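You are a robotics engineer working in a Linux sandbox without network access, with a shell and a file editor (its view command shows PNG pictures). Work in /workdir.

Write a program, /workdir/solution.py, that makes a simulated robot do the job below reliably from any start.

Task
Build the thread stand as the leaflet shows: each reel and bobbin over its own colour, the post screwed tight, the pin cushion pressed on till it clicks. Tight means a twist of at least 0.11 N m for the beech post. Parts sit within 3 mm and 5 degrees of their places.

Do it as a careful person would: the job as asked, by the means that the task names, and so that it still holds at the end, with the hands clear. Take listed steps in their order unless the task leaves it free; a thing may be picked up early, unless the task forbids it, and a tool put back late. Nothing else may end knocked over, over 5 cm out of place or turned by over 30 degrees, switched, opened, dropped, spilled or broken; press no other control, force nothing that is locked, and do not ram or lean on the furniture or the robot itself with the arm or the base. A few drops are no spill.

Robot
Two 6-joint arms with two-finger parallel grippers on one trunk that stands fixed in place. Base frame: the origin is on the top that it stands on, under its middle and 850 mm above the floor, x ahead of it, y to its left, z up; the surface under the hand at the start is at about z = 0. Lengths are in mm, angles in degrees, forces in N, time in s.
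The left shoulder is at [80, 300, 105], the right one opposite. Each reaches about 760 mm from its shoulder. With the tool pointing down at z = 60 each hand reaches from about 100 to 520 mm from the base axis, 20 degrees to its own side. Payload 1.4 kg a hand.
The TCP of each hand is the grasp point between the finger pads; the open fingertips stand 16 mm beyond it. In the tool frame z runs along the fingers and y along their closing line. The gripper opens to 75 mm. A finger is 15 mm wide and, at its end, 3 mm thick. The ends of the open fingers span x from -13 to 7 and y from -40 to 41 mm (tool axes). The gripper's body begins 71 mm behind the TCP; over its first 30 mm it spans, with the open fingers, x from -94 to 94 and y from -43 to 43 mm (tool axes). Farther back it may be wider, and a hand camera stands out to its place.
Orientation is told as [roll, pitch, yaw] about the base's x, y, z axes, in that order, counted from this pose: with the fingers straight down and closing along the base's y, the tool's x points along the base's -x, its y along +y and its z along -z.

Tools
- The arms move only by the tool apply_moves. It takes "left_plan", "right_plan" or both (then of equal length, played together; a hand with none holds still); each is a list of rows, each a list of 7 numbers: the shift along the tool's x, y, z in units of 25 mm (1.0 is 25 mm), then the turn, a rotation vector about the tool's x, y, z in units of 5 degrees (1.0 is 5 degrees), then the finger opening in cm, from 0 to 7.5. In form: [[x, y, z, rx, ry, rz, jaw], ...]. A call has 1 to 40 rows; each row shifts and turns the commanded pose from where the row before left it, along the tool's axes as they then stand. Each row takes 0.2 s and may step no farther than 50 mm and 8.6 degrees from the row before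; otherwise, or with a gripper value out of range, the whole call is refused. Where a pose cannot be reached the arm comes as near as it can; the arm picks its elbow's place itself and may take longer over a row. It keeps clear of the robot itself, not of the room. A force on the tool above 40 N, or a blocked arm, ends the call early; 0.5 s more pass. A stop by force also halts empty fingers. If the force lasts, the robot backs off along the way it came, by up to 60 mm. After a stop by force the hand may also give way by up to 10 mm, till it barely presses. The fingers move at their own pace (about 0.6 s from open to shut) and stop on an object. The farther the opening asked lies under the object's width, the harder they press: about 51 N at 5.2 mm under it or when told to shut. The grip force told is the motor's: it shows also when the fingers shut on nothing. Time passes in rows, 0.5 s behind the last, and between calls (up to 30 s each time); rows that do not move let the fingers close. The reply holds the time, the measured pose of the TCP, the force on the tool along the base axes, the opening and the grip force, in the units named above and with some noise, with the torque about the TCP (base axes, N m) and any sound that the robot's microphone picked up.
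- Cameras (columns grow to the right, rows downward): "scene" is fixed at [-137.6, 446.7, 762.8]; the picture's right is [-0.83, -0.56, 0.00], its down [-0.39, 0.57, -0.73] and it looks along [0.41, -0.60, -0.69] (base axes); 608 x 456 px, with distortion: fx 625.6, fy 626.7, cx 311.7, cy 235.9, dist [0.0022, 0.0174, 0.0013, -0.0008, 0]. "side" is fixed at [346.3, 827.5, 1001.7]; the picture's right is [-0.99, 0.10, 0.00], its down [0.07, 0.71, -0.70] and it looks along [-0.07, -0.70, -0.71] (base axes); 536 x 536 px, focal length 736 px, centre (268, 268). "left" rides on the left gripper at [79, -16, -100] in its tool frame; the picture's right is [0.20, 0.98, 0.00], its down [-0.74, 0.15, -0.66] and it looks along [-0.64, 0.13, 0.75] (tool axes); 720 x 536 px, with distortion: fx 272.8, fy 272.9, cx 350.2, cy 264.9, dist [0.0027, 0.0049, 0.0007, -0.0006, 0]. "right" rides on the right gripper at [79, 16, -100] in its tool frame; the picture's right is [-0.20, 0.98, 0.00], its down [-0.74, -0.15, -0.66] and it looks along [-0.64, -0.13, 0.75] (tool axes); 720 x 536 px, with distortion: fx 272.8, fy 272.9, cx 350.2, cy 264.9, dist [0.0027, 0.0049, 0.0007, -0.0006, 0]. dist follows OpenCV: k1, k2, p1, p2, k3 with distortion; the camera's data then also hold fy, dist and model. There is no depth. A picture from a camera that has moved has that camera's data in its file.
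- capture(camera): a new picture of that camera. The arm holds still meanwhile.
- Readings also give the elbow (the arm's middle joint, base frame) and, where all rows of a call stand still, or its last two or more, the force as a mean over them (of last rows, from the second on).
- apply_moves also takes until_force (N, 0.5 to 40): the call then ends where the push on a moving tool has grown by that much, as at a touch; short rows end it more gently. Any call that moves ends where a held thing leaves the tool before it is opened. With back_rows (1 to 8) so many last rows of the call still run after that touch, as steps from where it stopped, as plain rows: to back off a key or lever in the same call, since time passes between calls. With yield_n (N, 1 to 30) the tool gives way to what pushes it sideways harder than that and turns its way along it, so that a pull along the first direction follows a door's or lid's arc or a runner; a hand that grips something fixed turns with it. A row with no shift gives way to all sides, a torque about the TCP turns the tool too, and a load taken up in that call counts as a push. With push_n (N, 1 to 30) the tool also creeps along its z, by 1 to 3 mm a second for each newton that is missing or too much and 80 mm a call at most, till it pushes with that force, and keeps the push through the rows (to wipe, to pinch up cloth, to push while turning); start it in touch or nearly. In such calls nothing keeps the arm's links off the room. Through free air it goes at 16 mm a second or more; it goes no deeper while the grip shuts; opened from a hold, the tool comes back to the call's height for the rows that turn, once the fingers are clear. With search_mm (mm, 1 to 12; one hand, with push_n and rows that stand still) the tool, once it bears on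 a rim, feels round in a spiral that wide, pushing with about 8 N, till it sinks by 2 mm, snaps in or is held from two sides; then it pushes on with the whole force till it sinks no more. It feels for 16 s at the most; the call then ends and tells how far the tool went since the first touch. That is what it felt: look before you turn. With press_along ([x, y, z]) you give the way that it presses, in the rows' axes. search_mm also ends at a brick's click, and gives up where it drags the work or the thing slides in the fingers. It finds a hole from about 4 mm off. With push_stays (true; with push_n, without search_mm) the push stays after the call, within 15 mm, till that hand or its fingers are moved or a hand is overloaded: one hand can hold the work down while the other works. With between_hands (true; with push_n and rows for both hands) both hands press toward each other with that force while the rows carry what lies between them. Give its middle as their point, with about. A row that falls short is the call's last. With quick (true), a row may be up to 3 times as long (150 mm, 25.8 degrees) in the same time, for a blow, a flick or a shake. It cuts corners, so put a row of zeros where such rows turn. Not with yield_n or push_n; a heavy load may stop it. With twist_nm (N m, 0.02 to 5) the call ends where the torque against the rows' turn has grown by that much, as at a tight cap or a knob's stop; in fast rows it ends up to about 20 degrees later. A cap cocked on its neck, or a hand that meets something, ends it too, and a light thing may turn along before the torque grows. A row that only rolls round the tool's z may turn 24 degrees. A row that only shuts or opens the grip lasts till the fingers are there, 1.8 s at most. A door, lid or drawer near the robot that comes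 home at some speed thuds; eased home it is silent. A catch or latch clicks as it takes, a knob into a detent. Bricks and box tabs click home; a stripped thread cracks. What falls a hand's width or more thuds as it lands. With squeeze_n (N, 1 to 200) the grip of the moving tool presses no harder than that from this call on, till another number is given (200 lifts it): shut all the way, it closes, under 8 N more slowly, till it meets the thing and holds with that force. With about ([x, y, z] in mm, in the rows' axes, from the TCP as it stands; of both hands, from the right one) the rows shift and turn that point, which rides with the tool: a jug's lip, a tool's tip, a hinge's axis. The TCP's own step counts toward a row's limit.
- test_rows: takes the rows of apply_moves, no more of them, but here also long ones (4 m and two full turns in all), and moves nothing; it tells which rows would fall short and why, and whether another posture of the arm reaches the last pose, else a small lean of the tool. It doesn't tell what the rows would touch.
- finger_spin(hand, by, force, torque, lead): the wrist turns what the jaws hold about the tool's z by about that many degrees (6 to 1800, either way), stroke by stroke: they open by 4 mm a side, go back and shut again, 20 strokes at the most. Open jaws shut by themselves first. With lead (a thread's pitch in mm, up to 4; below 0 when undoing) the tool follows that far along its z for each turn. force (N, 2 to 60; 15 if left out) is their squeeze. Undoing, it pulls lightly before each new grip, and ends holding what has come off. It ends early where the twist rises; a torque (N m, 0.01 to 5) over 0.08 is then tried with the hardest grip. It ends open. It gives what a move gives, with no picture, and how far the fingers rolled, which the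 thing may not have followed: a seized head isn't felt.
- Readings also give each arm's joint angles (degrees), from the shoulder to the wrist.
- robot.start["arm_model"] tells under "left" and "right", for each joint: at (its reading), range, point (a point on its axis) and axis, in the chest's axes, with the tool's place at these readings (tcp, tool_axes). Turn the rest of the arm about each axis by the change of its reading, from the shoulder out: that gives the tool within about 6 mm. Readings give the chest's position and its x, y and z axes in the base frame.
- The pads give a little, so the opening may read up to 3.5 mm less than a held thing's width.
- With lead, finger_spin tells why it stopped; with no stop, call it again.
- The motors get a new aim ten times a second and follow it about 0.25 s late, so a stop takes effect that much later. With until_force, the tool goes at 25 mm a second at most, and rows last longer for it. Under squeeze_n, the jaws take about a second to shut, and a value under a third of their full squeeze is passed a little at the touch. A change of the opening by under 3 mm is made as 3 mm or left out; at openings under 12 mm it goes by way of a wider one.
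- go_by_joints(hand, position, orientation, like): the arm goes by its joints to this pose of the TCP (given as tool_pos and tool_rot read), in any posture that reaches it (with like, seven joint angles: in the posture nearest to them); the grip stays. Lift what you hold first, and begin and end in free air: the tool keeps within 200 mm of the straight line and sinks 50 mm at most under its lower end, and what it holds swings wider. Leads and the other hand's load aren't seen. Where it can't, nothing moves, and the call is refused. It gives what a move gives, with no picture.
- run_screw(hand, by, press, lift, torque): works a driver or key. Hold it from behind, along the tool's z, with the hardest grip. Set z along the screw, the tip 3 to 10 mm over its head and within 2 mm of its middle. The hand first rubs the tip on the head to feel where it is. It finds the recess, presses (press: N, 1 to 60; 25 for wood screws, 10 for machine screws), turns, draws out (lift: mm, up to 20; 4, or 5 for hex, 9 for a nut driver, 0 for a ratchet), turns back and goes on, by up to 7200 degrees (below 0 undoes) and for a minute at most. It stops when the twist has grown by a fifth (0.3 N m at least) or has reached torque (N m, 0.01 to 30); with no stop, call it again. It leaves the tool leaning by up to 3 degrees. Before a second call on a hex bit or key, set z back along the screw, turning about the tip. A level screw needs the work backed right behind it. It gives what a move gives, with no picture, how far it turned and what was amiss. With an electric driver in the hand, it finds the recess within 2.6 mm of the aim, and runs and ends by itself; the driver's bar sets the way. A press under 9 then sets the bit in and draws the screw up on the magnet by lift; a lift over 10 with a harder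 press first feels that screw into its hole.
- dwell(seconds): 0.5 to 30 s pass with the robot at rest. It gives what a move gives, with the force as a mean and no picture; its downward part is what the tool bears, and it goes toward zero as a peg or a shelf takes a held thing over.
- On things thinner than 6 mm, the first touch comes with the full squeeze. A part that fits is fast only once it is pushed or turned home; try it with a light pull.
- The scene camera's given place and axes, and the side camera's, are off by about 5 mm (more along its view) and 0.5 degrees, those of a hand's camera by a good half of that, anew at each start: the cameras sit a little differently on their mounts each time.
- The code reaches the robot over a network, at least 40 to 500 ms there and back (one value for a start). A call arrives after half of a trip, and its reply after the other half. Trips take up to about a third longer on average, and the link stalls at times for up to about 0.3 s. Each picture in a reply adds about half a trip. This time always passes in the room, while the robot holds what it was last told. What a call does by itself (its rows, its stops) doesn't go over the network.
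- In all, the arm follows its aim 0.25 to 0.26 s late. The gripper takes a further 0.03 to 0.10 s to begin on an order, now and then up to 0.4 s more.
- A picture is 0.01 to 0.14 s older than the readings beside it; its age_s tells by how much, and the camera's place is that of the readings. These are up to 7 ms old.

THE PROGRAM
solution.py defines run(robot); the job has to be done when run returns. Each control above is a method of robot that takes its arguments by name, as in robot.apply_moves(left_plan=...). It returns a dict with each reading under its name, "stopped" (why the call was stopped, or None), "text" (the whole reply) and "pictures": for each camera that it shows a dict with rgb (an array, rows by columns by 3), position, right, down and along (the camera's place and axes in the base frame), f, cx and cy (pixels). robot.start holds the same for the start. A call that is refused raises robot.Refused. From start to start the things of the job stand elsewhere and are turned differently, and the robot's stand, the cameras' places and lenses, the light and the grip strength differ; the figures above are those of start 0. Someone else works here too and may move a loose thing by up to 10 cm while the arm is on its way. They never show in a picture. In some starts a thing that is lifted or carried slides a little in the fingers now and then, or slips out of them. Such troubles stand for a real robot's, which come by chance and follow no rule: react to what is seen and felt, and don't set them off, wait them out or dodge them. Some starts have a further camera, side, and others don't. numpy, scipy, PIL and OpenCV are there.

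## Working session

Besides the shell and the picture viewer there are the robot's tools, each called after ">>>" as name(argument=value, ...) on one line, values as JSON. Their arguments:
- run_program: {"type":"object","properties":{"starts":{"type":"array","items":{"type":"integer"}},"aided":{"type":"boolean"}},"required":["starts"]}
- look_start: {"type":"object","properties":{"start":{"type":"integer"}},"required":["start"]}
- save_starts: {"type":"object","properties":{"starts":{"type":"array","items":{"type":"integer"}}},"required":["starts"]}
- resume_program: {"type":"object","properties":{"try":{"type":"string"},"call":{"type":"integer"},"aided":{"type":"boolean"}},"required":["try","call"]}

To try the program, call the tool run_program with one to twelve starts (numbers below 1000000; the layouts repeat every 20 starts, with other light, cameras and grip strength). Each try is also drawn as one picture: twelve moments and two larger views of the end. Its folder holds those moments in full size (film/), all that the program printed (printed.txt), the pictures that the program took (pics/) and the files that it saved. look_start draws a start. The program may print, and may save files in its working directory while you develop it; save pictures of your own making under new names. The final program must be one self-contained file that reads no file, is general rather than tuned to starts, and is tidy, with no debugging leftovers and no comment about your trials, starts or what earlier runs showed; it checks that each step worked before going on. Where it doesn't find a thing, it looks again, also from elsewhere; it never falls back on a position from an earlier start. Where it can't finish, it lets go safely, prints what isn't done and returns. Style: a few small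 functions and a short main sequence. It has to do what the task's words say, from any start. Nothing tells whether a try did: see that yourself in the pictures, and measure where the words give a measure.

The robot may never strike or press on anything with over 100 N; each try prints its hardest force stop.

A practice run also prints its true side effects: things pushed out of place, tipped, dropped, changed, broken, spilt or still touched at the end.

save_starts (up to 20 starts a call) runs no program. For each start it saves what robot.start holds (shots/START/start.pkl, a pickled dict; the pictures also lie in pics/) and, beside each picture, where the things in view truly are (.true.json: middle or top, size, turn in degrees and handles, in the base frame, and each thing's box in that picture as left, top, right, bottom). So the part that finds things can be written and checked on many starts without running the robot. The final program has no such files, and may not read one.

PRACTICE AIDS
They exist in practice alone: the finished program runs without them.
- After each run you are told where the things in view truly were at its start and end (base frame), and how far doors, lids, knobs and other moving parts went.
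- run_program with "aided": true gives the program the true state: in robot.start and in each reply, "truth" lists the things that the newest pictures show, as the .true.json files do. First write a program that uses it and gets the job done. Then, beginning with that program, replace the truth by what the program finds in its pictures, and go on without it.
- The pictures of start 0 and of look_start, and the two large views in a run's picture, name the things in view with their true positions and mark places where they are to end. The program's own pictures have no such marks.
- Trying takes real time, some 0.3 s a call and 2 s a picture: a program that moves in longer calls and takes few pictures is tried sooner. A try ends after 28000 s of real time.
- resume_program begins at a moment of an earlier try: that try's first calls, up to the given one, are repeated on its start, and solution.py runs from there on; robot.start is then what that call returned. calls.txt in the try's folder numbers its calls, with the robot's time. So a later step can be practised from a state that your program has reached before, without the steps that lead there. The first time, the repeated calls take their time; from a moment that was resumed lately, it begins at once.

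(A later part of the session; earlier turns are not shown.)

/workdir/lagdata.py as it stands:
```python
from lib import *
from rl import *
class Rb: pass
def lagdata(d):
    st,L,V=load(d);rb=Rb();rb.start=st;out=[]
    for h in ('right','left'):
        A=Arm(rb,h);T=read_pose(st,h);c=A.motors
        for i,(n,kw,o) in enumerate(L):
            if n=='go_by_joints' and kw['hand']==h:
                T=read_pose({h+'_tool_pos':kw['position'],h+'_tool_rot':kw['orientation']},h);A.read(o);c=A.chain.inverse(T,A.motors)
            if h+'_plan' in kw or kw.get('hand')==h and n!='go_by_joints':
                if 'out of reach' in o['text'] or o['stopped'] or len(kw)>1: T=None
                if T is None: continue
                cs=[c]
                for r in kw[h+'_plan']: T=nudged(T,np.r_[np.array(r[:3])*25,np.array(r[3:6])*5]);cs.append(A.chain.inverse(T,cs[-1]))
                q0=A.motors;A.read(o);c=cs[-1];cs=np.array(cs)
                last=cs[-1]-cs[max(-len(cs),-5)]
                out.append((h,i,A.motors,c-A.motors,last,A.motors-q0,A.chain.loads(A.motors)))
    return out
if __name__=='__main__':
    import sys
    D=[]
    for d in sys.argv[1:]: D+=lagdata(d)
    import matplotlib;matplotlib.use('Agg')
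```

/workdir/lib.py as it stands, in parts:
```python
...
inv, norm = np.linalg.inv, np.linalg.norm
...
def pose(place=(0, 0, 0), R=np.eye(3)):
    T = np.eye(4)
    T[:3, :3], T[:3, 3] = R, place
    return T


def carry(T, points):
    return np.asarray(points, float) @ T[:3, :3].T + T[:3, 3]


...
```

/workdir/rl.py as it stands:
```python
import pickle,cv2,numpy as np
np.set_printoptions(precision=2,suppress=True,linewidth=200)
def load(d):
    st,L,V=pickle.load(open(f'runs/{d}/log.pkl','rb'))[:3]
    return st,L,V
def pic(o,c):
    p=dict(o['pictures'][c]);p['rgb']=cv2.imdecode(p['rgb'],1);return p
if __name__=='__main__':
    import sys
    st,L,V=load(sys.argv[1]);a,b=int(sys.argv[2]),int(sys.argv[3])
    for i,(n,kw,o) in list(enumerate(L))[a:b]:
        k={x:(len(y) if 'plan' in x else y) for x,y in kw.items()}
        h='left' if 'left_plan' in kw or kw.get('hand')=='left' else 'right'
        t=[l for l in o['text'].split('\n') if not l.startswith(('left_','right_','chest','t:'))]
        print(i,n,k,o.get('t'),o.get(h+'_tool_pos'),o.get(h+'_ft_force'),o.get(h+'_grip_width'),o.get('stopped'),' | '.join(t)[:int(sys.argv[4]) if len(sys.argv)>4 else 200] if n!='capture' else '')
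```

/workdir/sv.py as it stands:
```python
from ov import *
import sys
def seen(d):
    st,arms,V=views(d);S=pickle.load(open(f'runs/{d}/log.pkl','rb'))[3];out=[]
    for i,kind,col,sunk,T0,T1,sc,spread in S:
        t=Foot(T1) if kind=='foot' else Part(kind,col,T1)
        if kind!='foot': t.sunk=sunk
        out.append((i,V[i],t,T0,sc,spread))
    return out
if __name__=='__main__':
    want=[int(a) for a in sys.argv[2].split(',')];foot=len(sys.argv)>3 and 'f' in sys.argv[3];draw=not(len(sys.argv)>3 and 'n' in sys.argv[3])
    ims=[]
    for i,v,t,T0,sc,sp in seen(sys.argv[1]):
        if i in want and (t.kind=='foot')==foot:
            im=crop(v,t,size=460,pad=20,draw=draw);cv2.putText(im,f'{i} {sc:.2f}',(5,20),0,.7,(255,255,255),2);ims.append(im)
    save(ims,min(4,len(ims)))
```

View /workdir/v/m1.png

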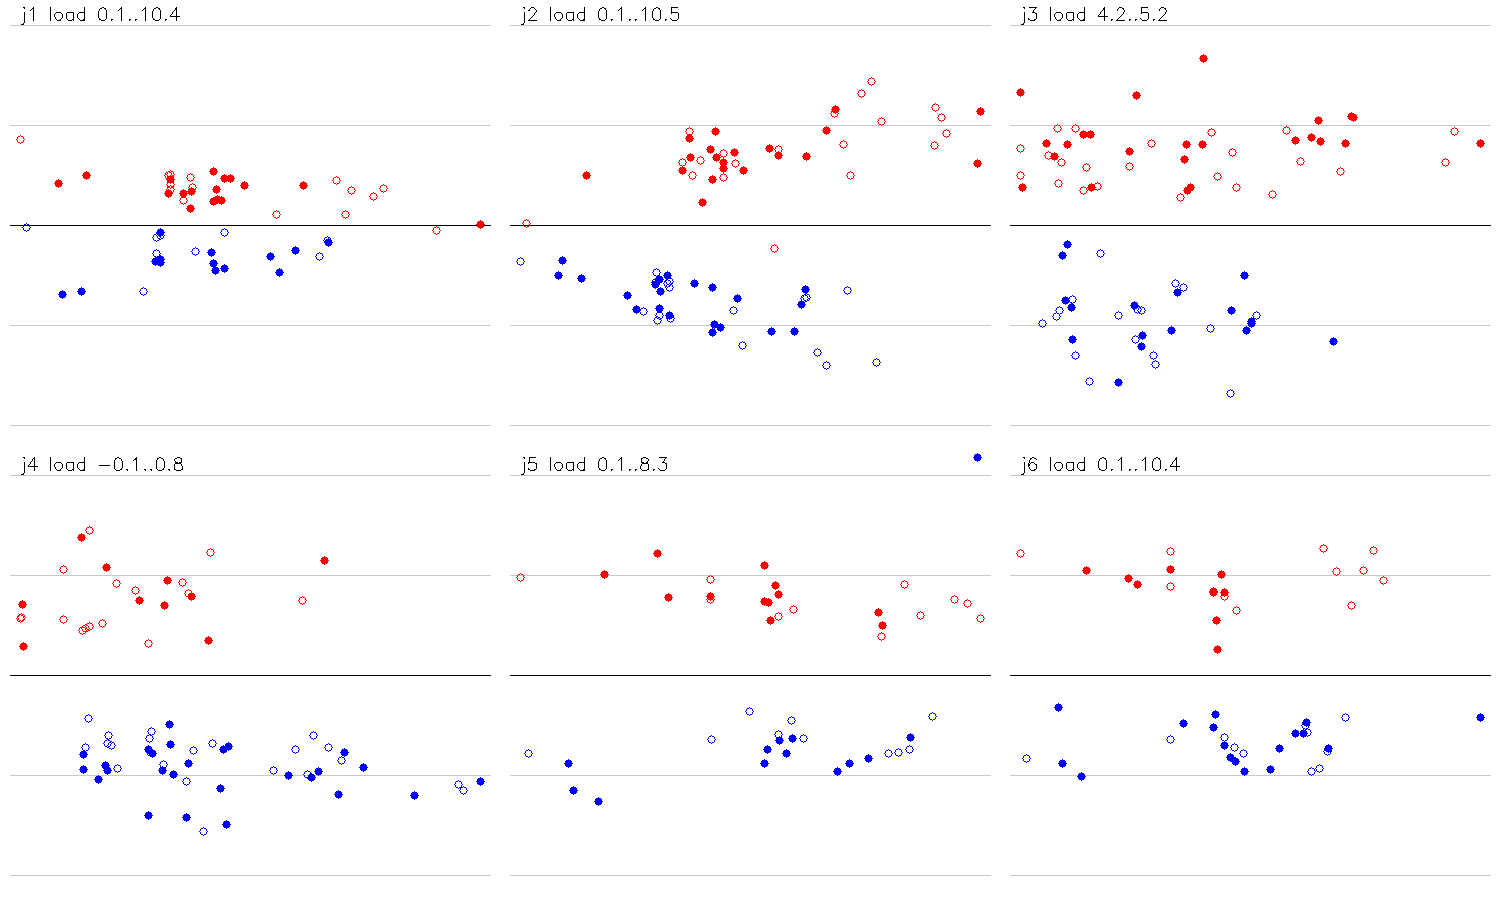

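```bash
cd /workdir && python3 - <<'E'
from sv import *
from lagdata import lagdata
for i,v,t,T0,sc,sp in seen('008_start17')[:3]: print(i,v.gripper.pose[:3,3],t.pose[:3,3],carry(inv(v.gripper.pose),carry(t.pose,[0,0,62])),v.joints)
for d in lagdata('008_start17')[:16]: print(d[1],d[2],'lag',d[3],'dq',d[5])
E
```

```text
5 [343.17  94.56 124.93] [342.81  95.84   9.21] [15.25  0.75 51.52] [55.27 50.46 30.26 80.41 94.74 10.07]
10 [341.8   94.9   62.69] [342.38  95.24   8.86] [-2.99 -0.51 -7.64] [55.41 46.43 51.86 64.16 94.69 10.08]
16 [340.99  93.48 118.15] [343.16  95.23  64.6 ] [-4.42  0.11 -7.52] [55.41 51.09 30.58 80.77 94.73 10.04]
0 [ 2.01 15.52 74.02 79.21 91.37 -1.66] lag [ 0.39 -0.8   0.87 -0.91  0.62 -0.58] dq [  1.44 -10.5    0.57  -2.41   2.08  -2.33]
1 [-24.29  -8.07  93.5   78.63  91.42  -1.34] lag [-0.35 -0.66  0.9  -1.07 -0.48  0.36] dq [-26.3  -23.59  19.47  -0.58   0.05   0.32]
4 [55.45 50.46 30.26 80.41 94.8  10.07] lag [ 0.01  0.61 -0.19  0.35 -0.47 -0.43] dq [ 79.74  58.53 -63.24   1.78   3.38  11.41]
6 [55.59 47.24 50.48 65.06 94.92 10.2 ] lag [ 0.   -2.32  1.66 -1.42 -0.63 -0.62] dq [  0.14  -3.22  20.22 -15.35   0.12   0.13]
7 [55.36 47.19 50.53 64.95 94.84  9.88] lag [-0.36 -2.27  1.62 -1.31 -0.95 -0.59] dq [-0.23 -0.05  0.04 -0.11 -0.08 -0.32]
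8 [55.34 46.51 51.75 64.04 94.48 10.41] lag [-0.46 -1.6   0.4  -0.4  -0.59  0.28] dq [-0.02 -0.67  1.22 -0.91 -0.36  0.53]
9 [55.28 46.43 51.86 64.16 94.75 10.08] lag [-0.41 -1.52 -1.41  1.08  0.77 -0.79] dq [-0.05 -0.08  0.11  0.11  0.27 -0.33]
11 [55.29 46.52 51.65 64.38 94.73 10.1 ] lag [-0.38 -1.91  0.65 -0.21  0.42 -0.78] dq [ 0.01  0.08 -0.21  0.22 -0.02  0.01]
12 [55.29 46.38 52.14 64.03 94.73 10.1 ] lag [-0.38 -1.78  0.63 -0.7   0.41 -0.81] dq [ 0.01 -0.13  0.49 -0.35  0.    0.01]
13 [55.25 46.25 52.2  64.29 94.69 10.07] lag [-0.34 -1.65 -1.13  0.64  0.46 -0.78] dq [-0.05 -0.13  0.07  0.26 -0.05 -0.03]
14 [55.27 46.31 52.01 64.44 94.79 10.09] lag [-0.36 -1.71 -0.94  0.49  0.36 -0.8 ] dq [ 0.02  0.06 -0.2   0.16  0.11  0.02]
15 [55.33 51.09 30.58 80.77 94.73 10.04] lag [-0.13  1.14 -0.75  0.78  0.37 -0.29] dq [  0.06   4.78 -21.43  16.33  -0.06  -0.06]
17 [35.78 12.42 96.43 55.01 91.51 -1.37] lag [-0.25 -1.07  0.38 -0.5  -0.78 -0.59] dq [-19.55 -38.67  65.85 -25.77  -3.23 -11.41]
19 [35.55 12.42 98.4  52.75 90.51 -1.68] lag [-0.56  0.8   0.81 -1.   -0.84 -0.83] dq [-0.23  0.    1.97 -2.26 -1.   -0.31]
20 [35.4  12.42 98.03 52.63 90.48 -1.73] lag [-0.38  0.4  -1.06 -0.28 -0.28 -0.3 ] dq [-0.15 -0.   -0.38 -0.12 -0.03 -0.05]
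22 [35.88 12.47 97.79 52.71 90.44 -1.84] lag [ 0.4   0.35 -0.72 -0.36 -0.25 -0.19] dq [ 0.48  0.06 -0.24  0.08 -0.04 -0.11]
```

```bash
cd /workdir && ls && cat mk.sh && wc -l src/*.py && cat src/a_geo.py src/b_shapes.py
```

```text
__pycache__
arm0.py
cache
e1.py
fing.pkl
fing.py
kin.py
lagdata.py
lib.py
mk.sh
mont.py
ov.py
pf.py
pics
pnp.pkl
pnp.py
rl.py
runs
shots
solution.py
src
start0
sv.py
t.py
t1.py
t2.py
t3.py
t4.py
t5.py
t6.py
t7.py
t8.py
t9.py
v
vis0.py
x1.py
x2.py
x3.py
x4.py
#!/bin/bash
# mk.sh main.py [run dir with cal.pkl ...] -> dev solution.py ; lib.py for offline use
cd /workdir; cat src/[a-f]_*.py > lib.py; m=$1; shift
python3 - "$@" > /tmp/cal.txt <<'P'
import sys,pickle
from lib import *
C={}
for d in sys.argv[1:]:
    k,c=pickle.load(open(f'runs/{d}/survey.pkl','rb'));C[k]=c
print('CACHE = '+repr(C))
P
cat lib.py $m /tmp/cal.txt src/z_dev.py > solution.py; python3 -m py_compile solution.py
   89 src/a_geo.py
  150 src/b_shapes.py
  251 src/c_vision.py
  252 src/d_arm.py
  100 src/e_bench.py
  176 src/f_job.py
   65 src/z_dev.py
 1083 total
"""Builds the thread stand: post, spindles, reels, bobbins, pin cushion.

Every part is a turned shape of known profile. The hand cameras fit these shapes to the edges in
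their pictures; that calibrates the arms and guides each pick and each insertion.
Lengths are in mm, angles in degrees; a pose is a 4 x 4 matrix.
"""
import copy
import itertools
from collections import namedtuple

import cv2
import numpy as np
from scipy.optimize import least_squares
from scipy.spatial import ConvexHull

inv, norm = np.linalg.inv, np.linalg.norm
UP = np.array([0.0, 0.0, 1.0])


class Failed(Exception):
    """A step did not work."""


# ---------------------------------------------------------------- geometry

def turn(vector):
    """Rotation matrix of a rotation vector."""
    return cv2.Rodrigues(np.radians(np.asarray(vector, float)))[0]


def turn_of(R):
    """Rotation vector of a rotation matrix."""
    v = np.array([R[2, 1] - R[1, 2], R[0, 2] - R[2, 0], R[1, 0] - R[0, 1]]) / 2
    return np.degrees(v * np.arctan2(norm(v), (np.trace(R) - 1) / 2) / max(norm(v), 1e-12))


def pose(place=(0, 0, 0), R=np.eye(3)):
    T = np.eye(4)
    T[:3, :3], T[:3, 3] = R, place
    return T


def carry(T, points):
    return np.asarray(points, float) @ T[:3, :3].T + T[:3, 3]


def nudged(T, step):
    """T shifted and turned along its own axes."""
    return T @ pose(step[:3], turn(step[3:]))


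def step_to(A, B):
    """The step for which nudged(A, step) is B."""
    D = inv(A) @ B
    return np.r_[D[:3, 3], turn_of(D[:3, :3])]


def shifted(T, shift):
    return pose(T[:3, 3] + shift, T[:3, :3])


def raised(T, height):
    return shifted(T, UP * height)


def between(A, B, pace):
    """Poses on the straight way from A to B, at most pace apart, ending with B."""
    shift, swing = B[:3, 3] - A[:3, 3], turn_of(A[:3, :3].T @ B[:3, :3])
    count = int(max(norm(shift) / pace, norm(swing) / (pace / 3))) + 1
    return [pose(A[:3, 3] + share * shift, A[:3, :3] @ turn(share * swing)) for share in np.arange(1, count + 1) / count]


def lean_of(T):
    return np.degrees(np.arccos(np.clip(T[2, 2], -1, 1)))


def bearing(v):
    return np.degrees(np.arctan2(v[1], v[0]))


def circle(n):
    a = np.arange(n) * 2 * np.pi / n
    return np.c_[np.cos(a), np.sin(a), np.zeros(n)]


def hand_axes(yaw, tilt):
    """Fingers down, closing level; tilt swings the fingertips forward."""
    return turn([0, 0, yaw]) @ turn([0, -tilt, 0]) @ np.diag([-1.0, 1.0, -1.0])


# ---------------------------------------------------------------- the parts

# Profiles as (radius, height, surface up to the next point); "own" is the part's colour.
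PROFILES = {
    "reel": [(4.1, 0, "wood"), (15.3, 0, "wood"), (15.3, 2.1, "wood"), (14.6, 2.1, "own"), (14.6, 39.9, "wood"),
             (15.3, 39.9, "wood"), (15.3, 42, "wood"), (4.1, 42, None)],
    "bobbin": [(4, 0, "own"), (10.2, 0, "own"), (10.2, 11.6, "own"), (4, 11.6, None)],
    "spindle": [(0, 0, "own"), (2, 0, "own"), (2.9, 1, "own"), (2.9, 18.1, "own"), (7, 18.1, "own"),
                (7, 26.6, "own"), (2.8, 26.6, "own"), (2.8, 85.4, "own"), (1.2, 89, "own"), (0, 89, None)],
    "post": [(0, 0, "own"), (13.1, 0, "own"), (13.1, 21.6, "own"), (8.7, 30.6, "own"), (8.7, 57, "own"),
             (13.1, 66.3, "own"), (13.1, 95.1, "own"), (4.9, 95.1, "own"), (4.9, 106, "own"), (3.9, 107, "own"),
             (0, 107, None)],
    "cushion": [(0, 0, "wood"), (22, 0, "wood"), (22, 15.5, "wood"), (21, 15.5, "own"), (23.2, 19.5, "own"),
                (22.5, 24.5, "own"), (20.5, 29.5, "own"), (10, 34.5, "own"), (0, 36, None)],
    "ring": [(8, 0, None), (22.5, 0, None), (22.5, 0.01, "own"), (8, 0.01, None)],
}
# Hue range and least saturation of each surface.
COLOURS = {"red": (-20, 12, 0.3), "yellow": (39, 62, 0.5), "green": (80, 170, 0.2), "blue": (195, 240, 0.2),
           "purple": (250, 305, 0.25), "brass": (30, 56, 0.62), "wood": (18, 42, 0.25)}
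RINGS = {"green": (48, -48), "blue": (-48, -48), "yellow": (48, 48), "red": (-48, 48)}
FOOT_TOP = 27.0
TRAY_FLOOR = 4.0
RACK_FLOOR = 8.0
PIN_LENGTH = 18.0

# A finger's outline as its camera sees it, from the back of the finger round the tip (tool frame).
FINGER_OUTLINE = np.array([[6.2, 23.7, -50], [6.2, 7.5, -11], [6.2, 2.7, 16], [6.2, 0, 16], [-6.6, 0, 16],
                           [-41.5, 1.4, -25]])


class Block:
    """A convex solid."""

    def __init__(self, corners):
        self.faces = ConvexHull(corners).equations

    def distance(self, points):
        return (points @ self.faces[:, :3].T + self.faces[:, 3]).max(-1)


def box(xs, ys, zs):
    return Block(list(itertools.product(xs, ys, zs)))


def finger_block(*sections):
    """A piece of a finger between sections given as (z, least x, thickness)."""
    return Block([(x, y, z) for z, far, thick in sections for x in (far, 6.2) for y in (0, thick)])


FINGER = [finger_block((16, -6.6, 2.7), (-11, -30, 7.5)), finger_block((-11, -30, 7.5), (-35, -53, 17.5)),
          finger_block((-35, -53, 17.5), (-57, -96, 27)), box((-96, 16), (-45, 30), (-80, -57))]
BODY = box((-96, 30), (-45, 45), (-200, -71))
CAMERA = box((30, 98), (-38, 38), (-200, -76))


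class Gripper:
    """The gripper as a solid."""

    def __init__(self, T, opening, solids=(BODY,)):
        self.pose, self.opening, self.solids = T, opening, solids

    def distance(self, points):
        p = carry(inv(self.pose), points)
        q = p.copy()
        q[..., 1] = np.abs(p[..., 1]) - self.opening / 2
        return np.min([b.distance(q) for b in FINGER] + [b.distance(p) for b in self.solids], 0)


class Part:
    """A turned part; its pose has the origin under its middle and z along its axis."""

    def __init__(self, kind, colour, T=None):
        self.kind, self.colour, self.pose = kind, colour, T
        self.name = f"{colour} {kind}"
        self.profile = np.array([p[:2] for p in PROFILES[kind]], float)
        self.surfaces = [colour if p[2] == "own" else p[2] for p in PROFILES[kind]]
        self.radius, self.height = self.profile.max(0)
        self.sunk = PIN_LENGTH if kind == "spindle" else 0.0

    def distance(self, points):
        """Roughly how far the points lie outside of the part."""
        p = carry(inv(self.pose), points)
        r, z = self.profile[1:-1].T
        side = np.hypot(p[..., 0], p[..., 1]) - np.interp(p[..., 2], z + np.arange(len(z)) * 1e-6, r)
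        return np.maximum(side, np.abs(p[..., 2] - self.height / 2) - self.height / 2)

    def skin(self):
        """Points on the part's surface."""
        r, z = self.profile[1:-1].T
        rings = [np.interp(h, z + np.arange(len(z)) * 1e-6, r) * circle(12) + h * UP
                 for h in np.linspace(0.1, self.height - 0.1, int(self.height / 6) + 2)]
        return carry(self.pose, np.vstack(rings))

    def outline(self, eye):
        """Contours seen from eye, as points, points a little outward of them, tangents and surfaces."""
        eye = carry(inv(self.pose), eye)
        along = np.roll(self.profile, -1, 0) - self.profile
        along /= np.maximum(norm(along, axis=1, keepdims=True), 1e-9)
        rows = []
        for i, (r, z) in enumerate(self.profile):
            u = circle(int(16 + 2 * r))
            points = r * u + z * UP
            facing = [((eye - points) * (along[j, 1] * u - along[j, 0] * UP)).sum(1) > 0 for j in (i - 1, i)]
            convex = along[i - 1, 0] * along[i, 1] - along[i - 1, 1] * along[i, 0] > 0
            unlike = self.surfaces[i - 1] != self.surfaces[i]
            for j, side, sign in ((i - 1, 0, 1), (i, 1, -1)):
                seen = facing[side] & np.where(facing[1 - side], unlike, convex)
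                outward = sign * (along[j, 0] * u + along[j, 1] * UP)
                if r > 0 and self.surfaces[j]:
                    rows += [(p, o, np.cross(UP, p), self.surfaces[j]) for p, o in zip(points[seen], outward[seen])]
            if self.surfaces[i] and abs(along[i, 1]) > 0.05:
                rows += self.flanks(i, along[i], eye)
        return [row for row in rows if row[0][2] >= self.sunk]

    def flanks(self, i, along, eye):
        """The two lines on which the eye's rays graze the cone from profile point i to the next."""
        start, end = self.profile[i:i + 2]
        cosine = (start[0] + along[0] / along[1] * (eye[2] - start[1])) / max(norm(eye[:2]), 1e-6)
        count = int(norm(end - start) / 2.5)
        if abs(cosine) > 0.95 or count < 1:
            return []
        rows = []
        for sign in (-1, 1):
            u = turn([0, 0, bearing(eye) + sign * np.degrees(np.arccos(cosine))])[:, 0]
            for r, z in start + np.outer((np.arange(count) + 0.5) / count, end - start):
                rows.append((r * u + z * UP, along[1] * u - along[0] * UP, along[0] * u + along[1] * UP,
                             self.surfaces[i]))
        return rows


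class Foot:
    """The stone foot; its pose has the origin in the middle of its top."""
    kind = name = "foot"
    height = 0.0
    block = box((-78, 78), (-78, 78), (-FOOT_TOP, -0.5))

    def __init__(self, T=None):
        self.pose = T

    def seat(self, colour=None, height=0.0):
        return self.pose @ pose([*RINGS.get(colour, (0, 0)), height])

    def distance(self, points):
        return self.block.distance(carry(inv(self.pose), points))

    def outline(self, eye):
        return [(np.r_[place, 0] + r * u, sign * u, np.cross(UP, u), colour) for colour, place in RINGS.items()
                for r, sign in ((22.5, 1), (8.03, -1)) for u in circle(int(12 + 2 * r))]
```

```bash
cd /workdir && cat src/c_vision.py
```

```text
# ---------------------------------------------------------------- seeing

Outline = namedtuple("Outline", "points pixels normals surfaces")
Sighting = namedtuple("Sighting", "pose weight score count")
NOT_SEEN = Sighting(None, None, 0.0, 0)
WORK_MIDDLE, WORK_REACH = np.array([280, 0]), np.array([200, 600])


class View:
    """One picture, with the pose of its camera and the gripper that stands in it."""

    def __init__(self, picture):
        self.pose = self.gripper = None
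        self.rgb = picture["rgb"].astype(np.float32)
        self.focal = np.array([picture["f"], picture.get("fy", picture["f"])])
        self.centre = np.array([picture["cx"], picture["cy"]])
        self.dist = np.array(picture.get("dist", np.zeros(5)), float)
        smooth = cv2.GaussianBlur(self.rgb, (0, 0), 0.7)
        self.tones = np.log(smooth + 25)
        hue, saturation, value = cv2.split(cv2.cvtColor(smooth / 255, cv2.COLOR_RGB2HSV))
        self.masks = {name: (((hue - low) % 360 < high - low) & (saturation > least) & (value > 0.12)) * np.uint8(255)
                      for name, (low, high, least) in COLOURS.items()}

    def pixels(self, points, camera=None):
        p = carry(inv(self.pose if camera is None else camera), points)
        x, y = np.moveaxis(p[..., :2] / np.maximum(p[..., 2:], 1), -1, 0)
        k1, k2, p1, p2, k3 = self.dist
        r = x * x + y * y
        g = 1 + r * (k1 + r * (k2 + r * k3)) + 2 * p1 * y + 2 * p2 * x
        return np.stack([x * g + p2 * r, y * g + p1 * r], -1) * self.focal + self.centre

    def on_level(self, pixels, z):
        """The points at height z that the pixels show."""
        flat = cv2.undistortPoints(((pixels - self.centre) / self.focal).reshape(-1, 1, 2), np.eye(3), self.dist)
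        rays = np.c_[flat[:, 0], np.ones(len(flat))] @ self.pose[:3, :3].T
        return self.pose[:3, 3] + rays * (z - self.pose[2, 3]) / np.minimum(rays[:, 2:], -1e-3)

    def shows(self, pixels, margin=6):
        return ((pixels > margin) & (pixels < np.array(self.rgb.shape[1::-1]) - 1 - margin)).all(-1)

    def normals(self, points, tangents, outward=None):
        """Pixels of the points, and unit normals there to the tangents."""
        pixels = self.pixels(points)
        t = self.pixels(points + 0.01 * tangents) - pixels
        normals = t[..., ::-1] * [1, -1] / np.maximum(norm(t, axis=-1, keepdims=True), 1e-9)
        if outward is not None:
            normals *= np.sign((normals * (self.pixels(points + 0.01 * outward) - pixels)).sum(-1, keepdims=True))
        return pixels, normals

    def outline(self, thing, others):
        """The part of a thing's outline that nothing hides."""
        points, outward, tangents, surfaces = contour(thing, self.pose[:3, 3], [self.gripper, *others])
        R = thing.pose[:3, :3]
        pixels, normals = self.normals(carry(thing.pose, points), tangents @ R.T, outward @ R.T)
        seen = self.shows(pixels)
        return Outline(points[seen], pixels[seen], normals[seen], surfaces[seen])

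    def matches(self, pixels, surfaces):
        """Whether each row of pixels shows the colour of its surface."""
        result = np.zeros(pixels.shape[:2])
        for name in set(surfaces):
            result[surfaces == name] = sample(self.masks[name], pixels[surfaces == name]) / 255
        return result

    def evidence(self, pixels, normals, surfaces):
        """How well an outline suits the picture (0 to 1), for each column of places of its points."""
        inner, outer = pixels - 2 * normals, pixels + 2 * normals
        strength = np.minimum(contrast(sample(self.tones, outer) - sample(self.tones, inner)) / 0.25, 1)
        return (strength * self.matches(inner, surfaces) * (1 - 0.3 * self.matches(outer, surfaces))).mean(0)


def contour(thing, eye, others):
    """The points of a thing's outline that are in sight from eye, in its own frame."""
    points, outward, tangents, surfaces = map(np.array, zip(*thing.outline(eye)))
    world, seen = carry(thing.pose, points), np.ones(len(points), bool)
    rays = world[:, None] + (eye - world)[:, None] * np.linspace(0.1, 0.9, 50)[:, None] ** 2
    for solid in {thing, *others}:
        seen[seen] = solid.distance(rays[seen]).min(1) > (-0.2 if solid is thing else 0.8)
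    return points[seen], outward[seen], tangents[seen], surfaces[seen]


def contrast(jump):
    grey = jump.mean(-1)
    return np.hypot(0.6 * grey, 1.2 * norm(jump - grey[..., None], axis=-1))


def sample(image, pixels):
    pixels = pixels.astype(np.float32)
    return cv2.remap(image, pixels[..., 0], pixels[..., 1], cv2.INTER_LINEAR, borderMode=cv2.BORDER_REPLICATE)


def find_edges(view, pixels, normals, reach, merit):
    """How far along each normal the best edge lies, and how clear it is (0 to 1)."""
    steps = np.arange(-reach - 2, reach + 2.1, 0.5)
    lines = pixels[:, None] + steps[:, None] * normals[:, None]
    side = normals[:, None, ::-1] * [0.7, -0.7]
    colours = (sample(view.rgb, lines - side) + sample(view.rgb, lines) + sample(view.rgb, lines + side)) / 3
    jump = np.log(colours[:, 6:-2] + 25) - np.log(colours[:, 2:-6] + 25)
    quality = merit(jump, steps[4:-4])
    best = (quality * np.exp(-0.5 * (steps[4:-4] / reach) ** 2)).argmax(1)
    rows = np.arange(len(best))
    window = colours[rows[:, None], best[:, None] + np.arange(9)]
    contrast = window[:, 0] - window[:, -1]
    share = ((window - window[:, -1:]) * contrast[:, None]).sum(2) / ((contrast ** 2).sum(1)[:, None] + 1e-6)
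    offsets = steps[best] + 0.5 * np.clip(share, -0.1, 1.1).sum(1) - 0.25
    return offsets, np.clip((quality[rows, best] - 0.06) / 0.2, 0, 1)


def colour_edges(view, outline, reach):
    """Edges at which the outline's own colour ends."""
    def merit(jump, steps):
        inside, outside = (view.matches(outline.pixels[:, None] + (steps[:, None] + d) * outline.normals[:, None],
                                        outline.surfaces) for d in (-1.8, 1.8))
        return contrast(jump) * (0.15 + 0.85 * inside) * (1 - 0.4 * outside)
    return find_edges(view, outline.pixels, outline.normals, reach, merit)


def fit_step(project, pixels, normals, offsets, clarity, step, spread, blur):
    """The step, of the given spread, that best lays projected points on the found edges."""
    edges = pixels + offsets[:, None] * normals

    def misses(x):
        return ((project(x) - edges) * normals).sum(1)
    for _ in range(6):
        miss = misses(step)
        slope = np.array([misses(step + 1e-3 * e) - miss for e in np.eye(6)]).T / 1e-3
        weights = clarity / (1 + (miss / blur) ** 2) ** 2 / (0.7 + blur) ** 2
        weight = slope.T @ (slope * weights[:, None])
        step = step - np.linalg.solve(weight + np.diag(spread ** -2), slope.T @ (weights * miss) + step / spread ** 2)
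    return step, weight, clarity * (np.abs(misses(step)) < 1.2)


def best_shift(view, outline, reach):
    """The shift in the picture that suits the outline best."""
    grid = np.array(list(itertools.product(np.arange(-reach, reach + 0.1, 1.5), repeat=2)))
    merit = view.evidence(outline.pixels[:, None] + grid, outline.normals[:, None], outline.surfaces)
    return grid[(merit - 0.03 * (norm(grid, axis=1) / reach) ** 2).argmax()]


def sight(view, thing, spread, others=(), search=0):
    """Where the picture shows a thing that is thought to be at thing.pose, give or take spread."""
    guess, step, spread = thing.pose, np.zeros(6), np.array(spread, float)
    try:
        for reach, blur in ((search, 0), (4, 2.0), (2.5, 1.0), (1.5, 0.5)):
            if reach == 0:
                continue
            thing.pose = nudged(guess, step)
            outline = view.outline(thing, others)
            if len(outline.points) < 12:
                return NOT_SEEN
            if blur:
                offsets, clarity = colour_edges(view, outline, reach)
            else:
                offsets, clarity = outline.normals @ best_shift(view, outline, reach), np.ones(len(outline.points))
            step, weight, hits = fit_step(lambda x: view.pixels(carry(nudged(guess, x), outline.points)),
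                                          outline.pixels, outline.normals, offsets, clarity, step, spread,
                                          blur or reach)
        own = view.matches((outline.pixels - 2 * outline.normals)[:, None], outline.surfaces)[:, 0]
        return Sighting(nudged(guess, step), weight, (np.minimum(2 * hits, 1) * own).mean(), len(hits))
    finally:
        thing.pose = guess


def find_mount(views, mount):
    """The camera's true pose on the gripper, from the outline of the open fingers."""
    counts = (14, 8, 1, 4, 14)
    line = np.vstack([a + np.outer(np.arange(1, n + 1) / (n + 1), b - a)
                      for a, b, n in zip(FINGER_OUTLINE, FINGER_OUTLINE[1:], counts)])
    runs = np.repeat(np.diff(FINGER_OUTLINE, axis=0), counts, 0)
    line[:, 1] += views[0].opening / 2
    points, tangents = np.vstack([line, line * [1, -1, 1]]), np.vstack([-runs, runs * [1, -1, 1]])
    view = copy.copy(views[0])
    view.pose, view.rgb = mount, np.max([v.rgb for v in views], 0)
    pixels, normals = view.normals(points, tangents)
    grid = np.array(list(itertools.product(range(-9, 10), range(-9, 10), range(-12, 13, 3)))) @ mount[:3, :3].T
    grey = np.log(cv2.GaussianBlur(view.rgb.mean(2), (0, 0), 1.5) + 20)
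    moved = view.pixels(points - grid[:, None])
    gain = np.clip(sample(grey, moved + 2.5 * normals) - sample(grey, moved - 2.5 * normals), -0.3, 0.5)
    step = np.r_[grid[gain.sum(1).argmax()] @ mount[:3, :3], 0, 0, 0]
    for reach in (5, 3, 2, 1.5):
        view.pose = nudged(mount, step)
        pixels, normals = view.normals(points, tangents)
        offsets, clarity = find_edges(view, pixels, normals, reach, lambda jump, _: 0.6 * jump.mean(2))
        step, _, hits = fit_step(lambda x: view.pixels(points, nudged(mount, x)), pixels, normals, offsets,
                                 clarity, step, np.array([9, 9, 9, 0.6, 0.6, 0.6]), reach / 3)
    if hits.mean() < 0.5:
        raise Failed("the hand camera does not show its fingers")
    return nudged(mount, step)


def likely_places(view, part, floor, count):
    """The places on a floor at which an upright part suits the picture best."""
    eye = view.pose[:3, 3]
    wide = cv2.dilate(view.masks[part.colour], np.ones((17, 17) if part.kind == "ring" else (7, 7)))
    pixels = 2.0 * np.argwhere(wide[::2, ::2])[:, ::-1]
    places = view.on_level(np.r_[pixels, [[0, 0]]], floor + part.height / 2)[:-1] - UP * part.height / 2
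    places = places[(np.abs(places[:, :2] - WORK_MIDDLE) < WORK_REACH).all(1)]
    away = places[:, :2] - eye[:2]
    ranges, merit = norm(away, axis=1), np.zeros(len(places))
    for band in np.unique(ranges[ranges < 450] // 30):
        here = ranges // 30 == band
        part.pose = pose([eye[0] + 30 * band + 15, eye[1], floor])
        *vectors, surfaces = (a[::2] for a in contour(part, eye, []))
        x, y = (away[here] / ranges[here, None]).T
        axes = np.array([[x, y, 0 * x], [-y, x, 0 * x], [0 * x, 0 * x, 0 * x + 1]], np.float32)
        points, outward, tangents = (np.einsum("pi,ijn->pnj", v, axes) for v in vectors)
        merit[here] = view.evidence(*view.normals(points + places[here], tangents, outward), surfaces)
    best = []
    while len(best) < count and merit.max(initial=0) > 0.25:
        best.append(places[merit.argmax()])
        merit[norm(places - best[-1], axis=1) < 20] = 0
    return best


def candidates(view, kind, colour, floor, spread, others=(), count=3):
    """Sightings of upright parts of one kind and colour anywhere in the picture, the best first."""
    part, found = Part(kind, colour), []
    for place in likely_places(view, part, floor, count):
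        part.pose = pose(place)
        found.append(sight(view, part, spread, others))
    return sorted((s for s in found if s.score > 0.35), key=lambda s: -s.score)


def find_foot(view, spread, others=()):
    """Looks for the foot anywhere in the picture, by pairs of its rings."""
    rings = [(np.array(at), view.on_level(view.pixels(s.pose[:3, 3]), FOOT_TOP)[0, :2]) for colour, at in RINGS.items()
             for s in candidates(view, "ring", colour, FOOT_TOP, [20, 20, 20, 4, 4, 0.01], others)]
    best = NOT_SEEN
    for (a, seen_a), (b, seen_b) in itertools.combinations(rings, 2):
        if abs(norm(seen_a - seen_b) - norm(a - b)) < 0.15 * norm(a - b):
            R = turn([0, 0, bearing(seen_a - seen_b) - bearing(a - b)])
            foot = Foot(pose(np.r_[(seen_a + seen_b) / 2 - R[:2, :2] @ (a + b) / 2, FOOT_TOP], R))
            foot.pose = align_rings(view, foot, rings, spread)
            seen = sight(view, foot, spread, others)
            best = max(best, seen, key=lambda s: s.score * s.count)
            if best.score > 0.75 and best.count > 150:
                break
    return best


def align_rings(view, foot, rings, spread):
    """The foot's pose that lays its rings on the ones that were seen near them."""
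    near = [(np.r_[at, 0], view.pixels(np.r_[seen, FOOT_TOP])) for at, seen in rings
            if norm(carry(foot.pose, np.r_[at, 0])[:2] - seen) < 25]
    points, pixels = map(np.array, zip(*near))

    def misses(x):
        return np.r_[(view.pixels(carry(nudged(foot.pose, x), points)) - pixels).ravel(), x / spread]
    return nudged(foot.pose, least_squares(misses, np.zeros(6), diff_step=None, x_scale=1.0).x)
```

```bash
cd /workdir && cat src/d_arm.py
```

```text
# ---------------------------------------------------------------- the arms

JOINTS = [0, 1, 3, 4, 5, 6]
FRICTION = np.array([0.4, 0.8, 0.85, 0.8, 0.75, 0.7])    # how far a joint trails its command
PLAY = np.array([0.18, 0.0, 0.0, 0.0, 0.06, 0.0])        # how far a link trails its motor
# Spread of what the readings miss: six joint offsets, sag of three joints per N m, shift of the arm's base.
ERROR_SPREAD = np.array([3.0] * 6 + [0.3] * 3 + [1.0, 1.0, 2.0])
JOINT_NOISE = 0.1


def read_pose(reply, side):
    roll, pitch, yaw = reply[side + "_tool_rot"]
    R = turn([0, 0, yaw]) @ turn([0, pitch, 0]) @ turn([roll, 0, 0])
    return pose(reply[side + "_tool_pos"], R @ hand_axes(0, 0))


def told_angles(T):
    """A tool pose's orientation as the robot tells it."""
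    R = T[:3, :3] @ hand_axes(0, 0).T
    return np.degrees([np.arctan2(R[2, 1], R[2, 2]), -np.arcsin(R[2, 0]), np.arctan2(R[1, 0], R[0, 0])])


def squared(axes):
    """The rotation matrix nearest to three given axes."""
    u, _, v = np.linalg.svd(np.array(axes, float).T)
    return u @ v


class Chain:
    """An arm's kinematics."""

    def __init__(self, start, side):
        model, chest = start["arm_model"][side], np.array(start["chest position"])
        self.rest, self.limits = np.array(model["at"])[JOINTS], np.array(model["range"], float)[JOINTS]
        self.limits[1, 0], self.limits[2, 1] = -40, 128     # folded farther, the hand would meet the shoulder
        self.points, self.axes = np.array(model["point"])[JOINTS] + chest, np.array(model["axis"])[JOINTS]
        self.axes /= norm(self.axes, axis=1, keepdims=True)
        self.tool = pose(model["tcp"] + chest, squared(model["tool_axes"]))

    def forward(self, q):
        """The tool's pose, and the joints' points and axes."""
        T, points, axes = np.eye(4), [], []
        for point, axis, angle in zip(self.points, self.axes, q - self.rest):
            points.append(T[:3, :3] @ point + T[:3, 3])
            axes.append(T[:3, :3] @ axis)
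            R = turn(axis * angle)
            T = T @ pose(point - R @ point, R)
        return T @ self.tool, np.array(points), np.array(axes)

    def slopes(self, q):
        """The tool's pose, and its step for a degree of each joint."""
        T, points, axes = self.forward(q)
        return T, np.hstack([np.radians(np.cross(axes, T[:3, 3] - points)) @ T[:3, :3], axes @ T[:3, :3]]).T

    def guess(self, T):
        """Rough joint angles for a tool pose."""
        heading = bearing(T[:2, 3] - self.points[0, :2])
        swing = (bearing(T[:2, 1]) - 90 - heading + 180) % 360 - 180
        return np.array([heading * self.axes[0, 2], 20, 85, 65, 90, swing * self.axes[5, 2]])

    def inverse(self, goal, q):
        """Joint angles near q that reach the goal, or None."""
        for _ in range(25):
            T, slopes = self.slopes(q)
            miss = step_to(T, goal)
            if np.abs(miss).max() < 2e-3:
                return q
            change = np.linalg.solve(slopes.T @ slopes + 1e-3 * np.eye(6), slopes.T @ miss)
            q = q + change * min(1, 25 / np.abs(change).max())
        return None

    def loads(self, q):
        """Torque of the arm's weight about its three pitch joints."""
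        T, points, axes = self.forward(q)
        masses = np.array([1.5, 1.0, 0.4, 0.9])[:, None] * 9.81e-3
        middles = np.array([points[1:3].mean(0), points[2:4].mean(0), points[4], carry(T, [0, 0, -110])])
        return np.array([np.cross(UP, (masses * (middles - points[j]))[j - 1:].sum(0)) @ axes[j] for j in (1, 2, 3)])


class Arm:
    """One arm. Its poses are true ones: the readings, corrected by what its camera has taught."""

    def __init__(self, robot, side):
        self.robot, self.side, self.chain = robot, side, Chain(robot.start, side)
        self.base = self.chain.points[0, :2]
        self.errors, self.links = np.zeros(len(ERROR_SPREAD)), self.chain.rest
        self.read(robot.start)
        self.command, self.jaw = self.motors, self.opening
        self.held = self.grasp = None
        picture = robot.start["pictures"][side]
        camera = pose(picture["position"], squared([picture[k] for k in ("right", "down", "along")]))
        self.mount = inv(read_pose(robot.start, side)) @ camera

    def read(self, reply):
        self.reply, self.opening = reply, reply[self.side + "_grip_width"]
        self.motors = self.chain.inverse(read_pose(reply, self.side), np.array(reply[self.side + "_joint angles"])[JOINTS])
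        self.links = np.clip(self.links, self.motors - PLAY, self.motors + PLAY)

    def bend(self, q, errors):
        return errors[:6] + np.r_[0, errors[6:9] * self.chain.loads(q), 0, 0]

    def tool_at(self, q, errors):
        return shifted(self.chain.forward(q + self.bend(q, errors))[0], errors[9:])

    @property
    def tool(self):
        return self.tool_at(self.links, self.errors)

    def joints_for(self, T, margin=1.2):
        """The joint angles, as they would be read, at which the tool truly is at T; None if out of reach."""
        q = self.chain.inverse(shifted(T, -self.errors[9:]), self.chain.guess(T))
        if q is None:
            return None
        q = q - self.bend(q - self.errors[:6], self.errors)
        return q if ((q > self.chain.limits[:, 0] + margin) & (q < self.chain.limits[:, 1] - margin)).all() else None

    def send(self, commands, rest=1, **options):
        """Plays joint commands as rows."""
        rows, T = [], self.chain.forward(self.command)[0]
        for q in commands:
            goal = self.chain.forward(q)[0]
            step = step_to(T, goal)
            for left in range(int(max(norm(step[:3]) / 45, norm(step[3:]) / 8)) + 1, 0, -1):
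                step = step_to(T, goal) / left
                rows.append([*(step[:3] / 25).tolist(), *(step[3:] / 5).tolist(), self.jaw / 10])
                T = nudged(T, step)
            self.command = q
        rows += [[0.0] * 6 + [self.jaw / 10]] * rest
        for i in range(0, len(rows), 40):
            self.read(self.robot.apply_moves(**{self.side + "_plan": rows[i:i + 40]}, **options))
            if self.reply["stopped"] or "out of reach" in self.reply["text"]:
                why = self.reply["stopped"] or "out of reach"
                self.relax()
                raise Failed(f"the {self.side} arm was stopped: {why}")

    def relax(self):
        """Sets the command to where the arm is, after a call that has left it unknown."""
        q, T = self.motors, self.chain.forward(self.motors)[0]
        self.read(self.robot.go_by_joints(hand=self.side, position=T[:3, 3].tolist(), orientation=told_angles(T).tolist(),
                                          like=np.insert(q, 2, 0).tolist()))
        self.command = q

    def go(self, stops, pace=30.0, **options):
        """Takes the joints through the stops; each leads by its friction and play while it moves."""
        q, lead, commands = self.links, self.command - self.links, []
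        for stop in stops:
            step = step_to(self.chain.forward(q)[0], self.chain.forward(stop)[0])
            count = int(max(norm(step[:3]) / pace, norm(step[3:]) / (pace / 5))) + 1
            push = np.clip((stop - q) / 0.1, -1, 1)
            lead = push * (FRICTION + PLAY) + (1 - np.abs(push)) * np.clip(lead, -FRICTION / 2, FRICTION / 2)
            commands += [q + (stop - q) * (i + 1) / count + lead for i in range(count)]
            self.links, q = q, stop
        self.send(commands, **options)

    def move(self, *goals, **options):
        stops = [self.joints_for(goal) for goal in goals]
        if any(stop is None for stop in stops):
            raise Failed(f"the {self.side} arm does not reach {goals[-1][:3, 3].round()}")
        self.go(stops, **options)

    def line(self, goal, pace=12.0, **options):
        """Moves straight to the goal."""
        self.move(*between(self.tool, goal, pace), pace=pace + 1, **options)

    def way_to(self, point, target):
        """Turns of the base, the shoulder and the wrist that bring a point of the tool to a target."""
        T, points, axes = self.chain.forward(self.links + self.bend(self.links, self.errors))
        levers = np.radians(np.cross(axes, carry(T, point) - points)).T
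        return levers, target - carry(self.tool, point)

    def aim(self, point, target, tolerance):
        """Sets the arm so that lowering it by its shoulder alone brings a point of the tool to the target."""
        for attempt in range(8):
            levers, miss = self.way_to(point, target)
            if norm(miss - levers[:, 1] * miss[2] / levers[2, 1]) < tolerance:
                return True
            joints = [0, 1, 2 + attempt % 2]
            change = np.zeros(6)
            change[joints] = np.linalg.solve(levers[:, joints], miss)
            change[1] = 0
            change[np.abs(change) * norm(levers, axis=0) < tolerance / 2] = 0
            self.go([self.links + change])
        return False

    def lower(self, point, height, pace=4.0):
        """Lowers a point of the tool by the shoulder alone, so that the other joints do not stir."""
        levers, miss = self.way_to(point, UP * height)
        self.go([self.links + np.eye(6)[1] * miss[2] / levers[2, 1]], pace)

    def set_jaw(self, opening, **options):
        self.jaw = float(opening)
        self.send([], rest=2, **options)

    def look(self):
        view = View(self.robot.capture(camera=self.side)["pictures"][self.side])
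        view.arm, view.joints, view.opening = self, self.links, self.opening
        return self.locate(view)

    def locate(self, view):
        """Gives one of this arm's views the camera pose that the present calibration says."""
        view.gripper = Gripper(self.tool_at(view.joints, self.errors), view.opening)
        view.pose = view.gripper.pose @ self.mount
        return view

    def facing(self, place, tilt, swing=0.0):
        """A tool pose at a place, facing away from the arm's base but for swing."""
        return pose(place, hand_axes(bearing(np.asarray(place)[:2] - self.base) + swing, tilt))


class Fix:
    """A sighting of a thing at rest, kept for the calibration."""

    def __init__(self, view, thing, seen):
        self.arm, self.joints, self.thing = view.arm, view.joints, thing
        self.in_tool = inv(view.gripper.pose) @ seen.pose
        ray = np.r_[(inv(seen.pose) @ view.pose)[:3, 3], 0, 0, 0] * (0.002 if thing.kind == "foot" else 0.01)
        self.spread = inv(seen.weight + 1e-6 * np.eye(6)) + np.outer(ray, ray)

    def miss(self, errors, step=np.zeros(6)):
        return step_to(self.arm.tool_at(self.joints, errors) @ self.in_tool, nudged(self.thing.pose, step))

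    def linearised(self):
        """The miss, its slopes by the arm's errors and by the thing's place, and its weight."""
        errors = self.arm.errors
        miss = self.miss(errors)
        by_errors = np.array([self.miss(errors + 0.01 * e) - miss for e in np.eye(len(errors))]).T / 0.01
        by_place = np.array([self.miss(errors, 0.01 * e) - miss for e in np.eye(6)[[0, 1, 5]]]).T / 0.01
        return miss, by_errors, by_place, inv(self.spread + JOINT_NOISE ** 2 * by_errors[:, :6] @ by_errors[:, :6].T)


def calibrate(fixes):
    """Fits the arms' errors and the things' places to the fixes."""
    arms, things = list({fix.arm: 0 for fix in fixes}), list({fix.thing: 0 for fix in fixes})
    size, split = len(ERROR_SPREAD), len(ERROR_SPREAD) * len(arms)
    prior = np.r_[np.tile(ERROR_SPREAD, len(arms)), np.full(3 * len(things), 100.0)] ** -2.0
    for tolerance in (200, 30, 10, 5, 4, 4):
        weight = np.diag(prior)
        pull = -prior * np.r_[np.concatenate([arm.errors for arm in arms]), np.zeros(3 * len(things))]
        for fix in fixes:
            miss, by_errors, by_place, trust = fix.linearised()
            slope = np.zeros((6, len(prior)))
            a, t = size * arms.index(fix.arm), split + 3 * things.index(fix.thing)
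            slope[:, a:a + size], slope[:, t:t + 3] = by_errors, by_place
            trust = trust / (1 + miss @ trust @ miss / tolerance ** 2)
            weight += slope.T @ trust @ slope
            pull -= slope.T @ trust @ miss
        change = np.linalg.solve(weight, pull)
        for arm, step in zip(arms, change[:split].reshape(-1, size)):
            arm.errors = arm.errors + step
        for thing, (x, y, yaw) in zip(things, change[split:].reshape(-1, 3)):
            thing.pose = nudged(thing.pose, [x, y, 0, 0, 0, yaw])
```

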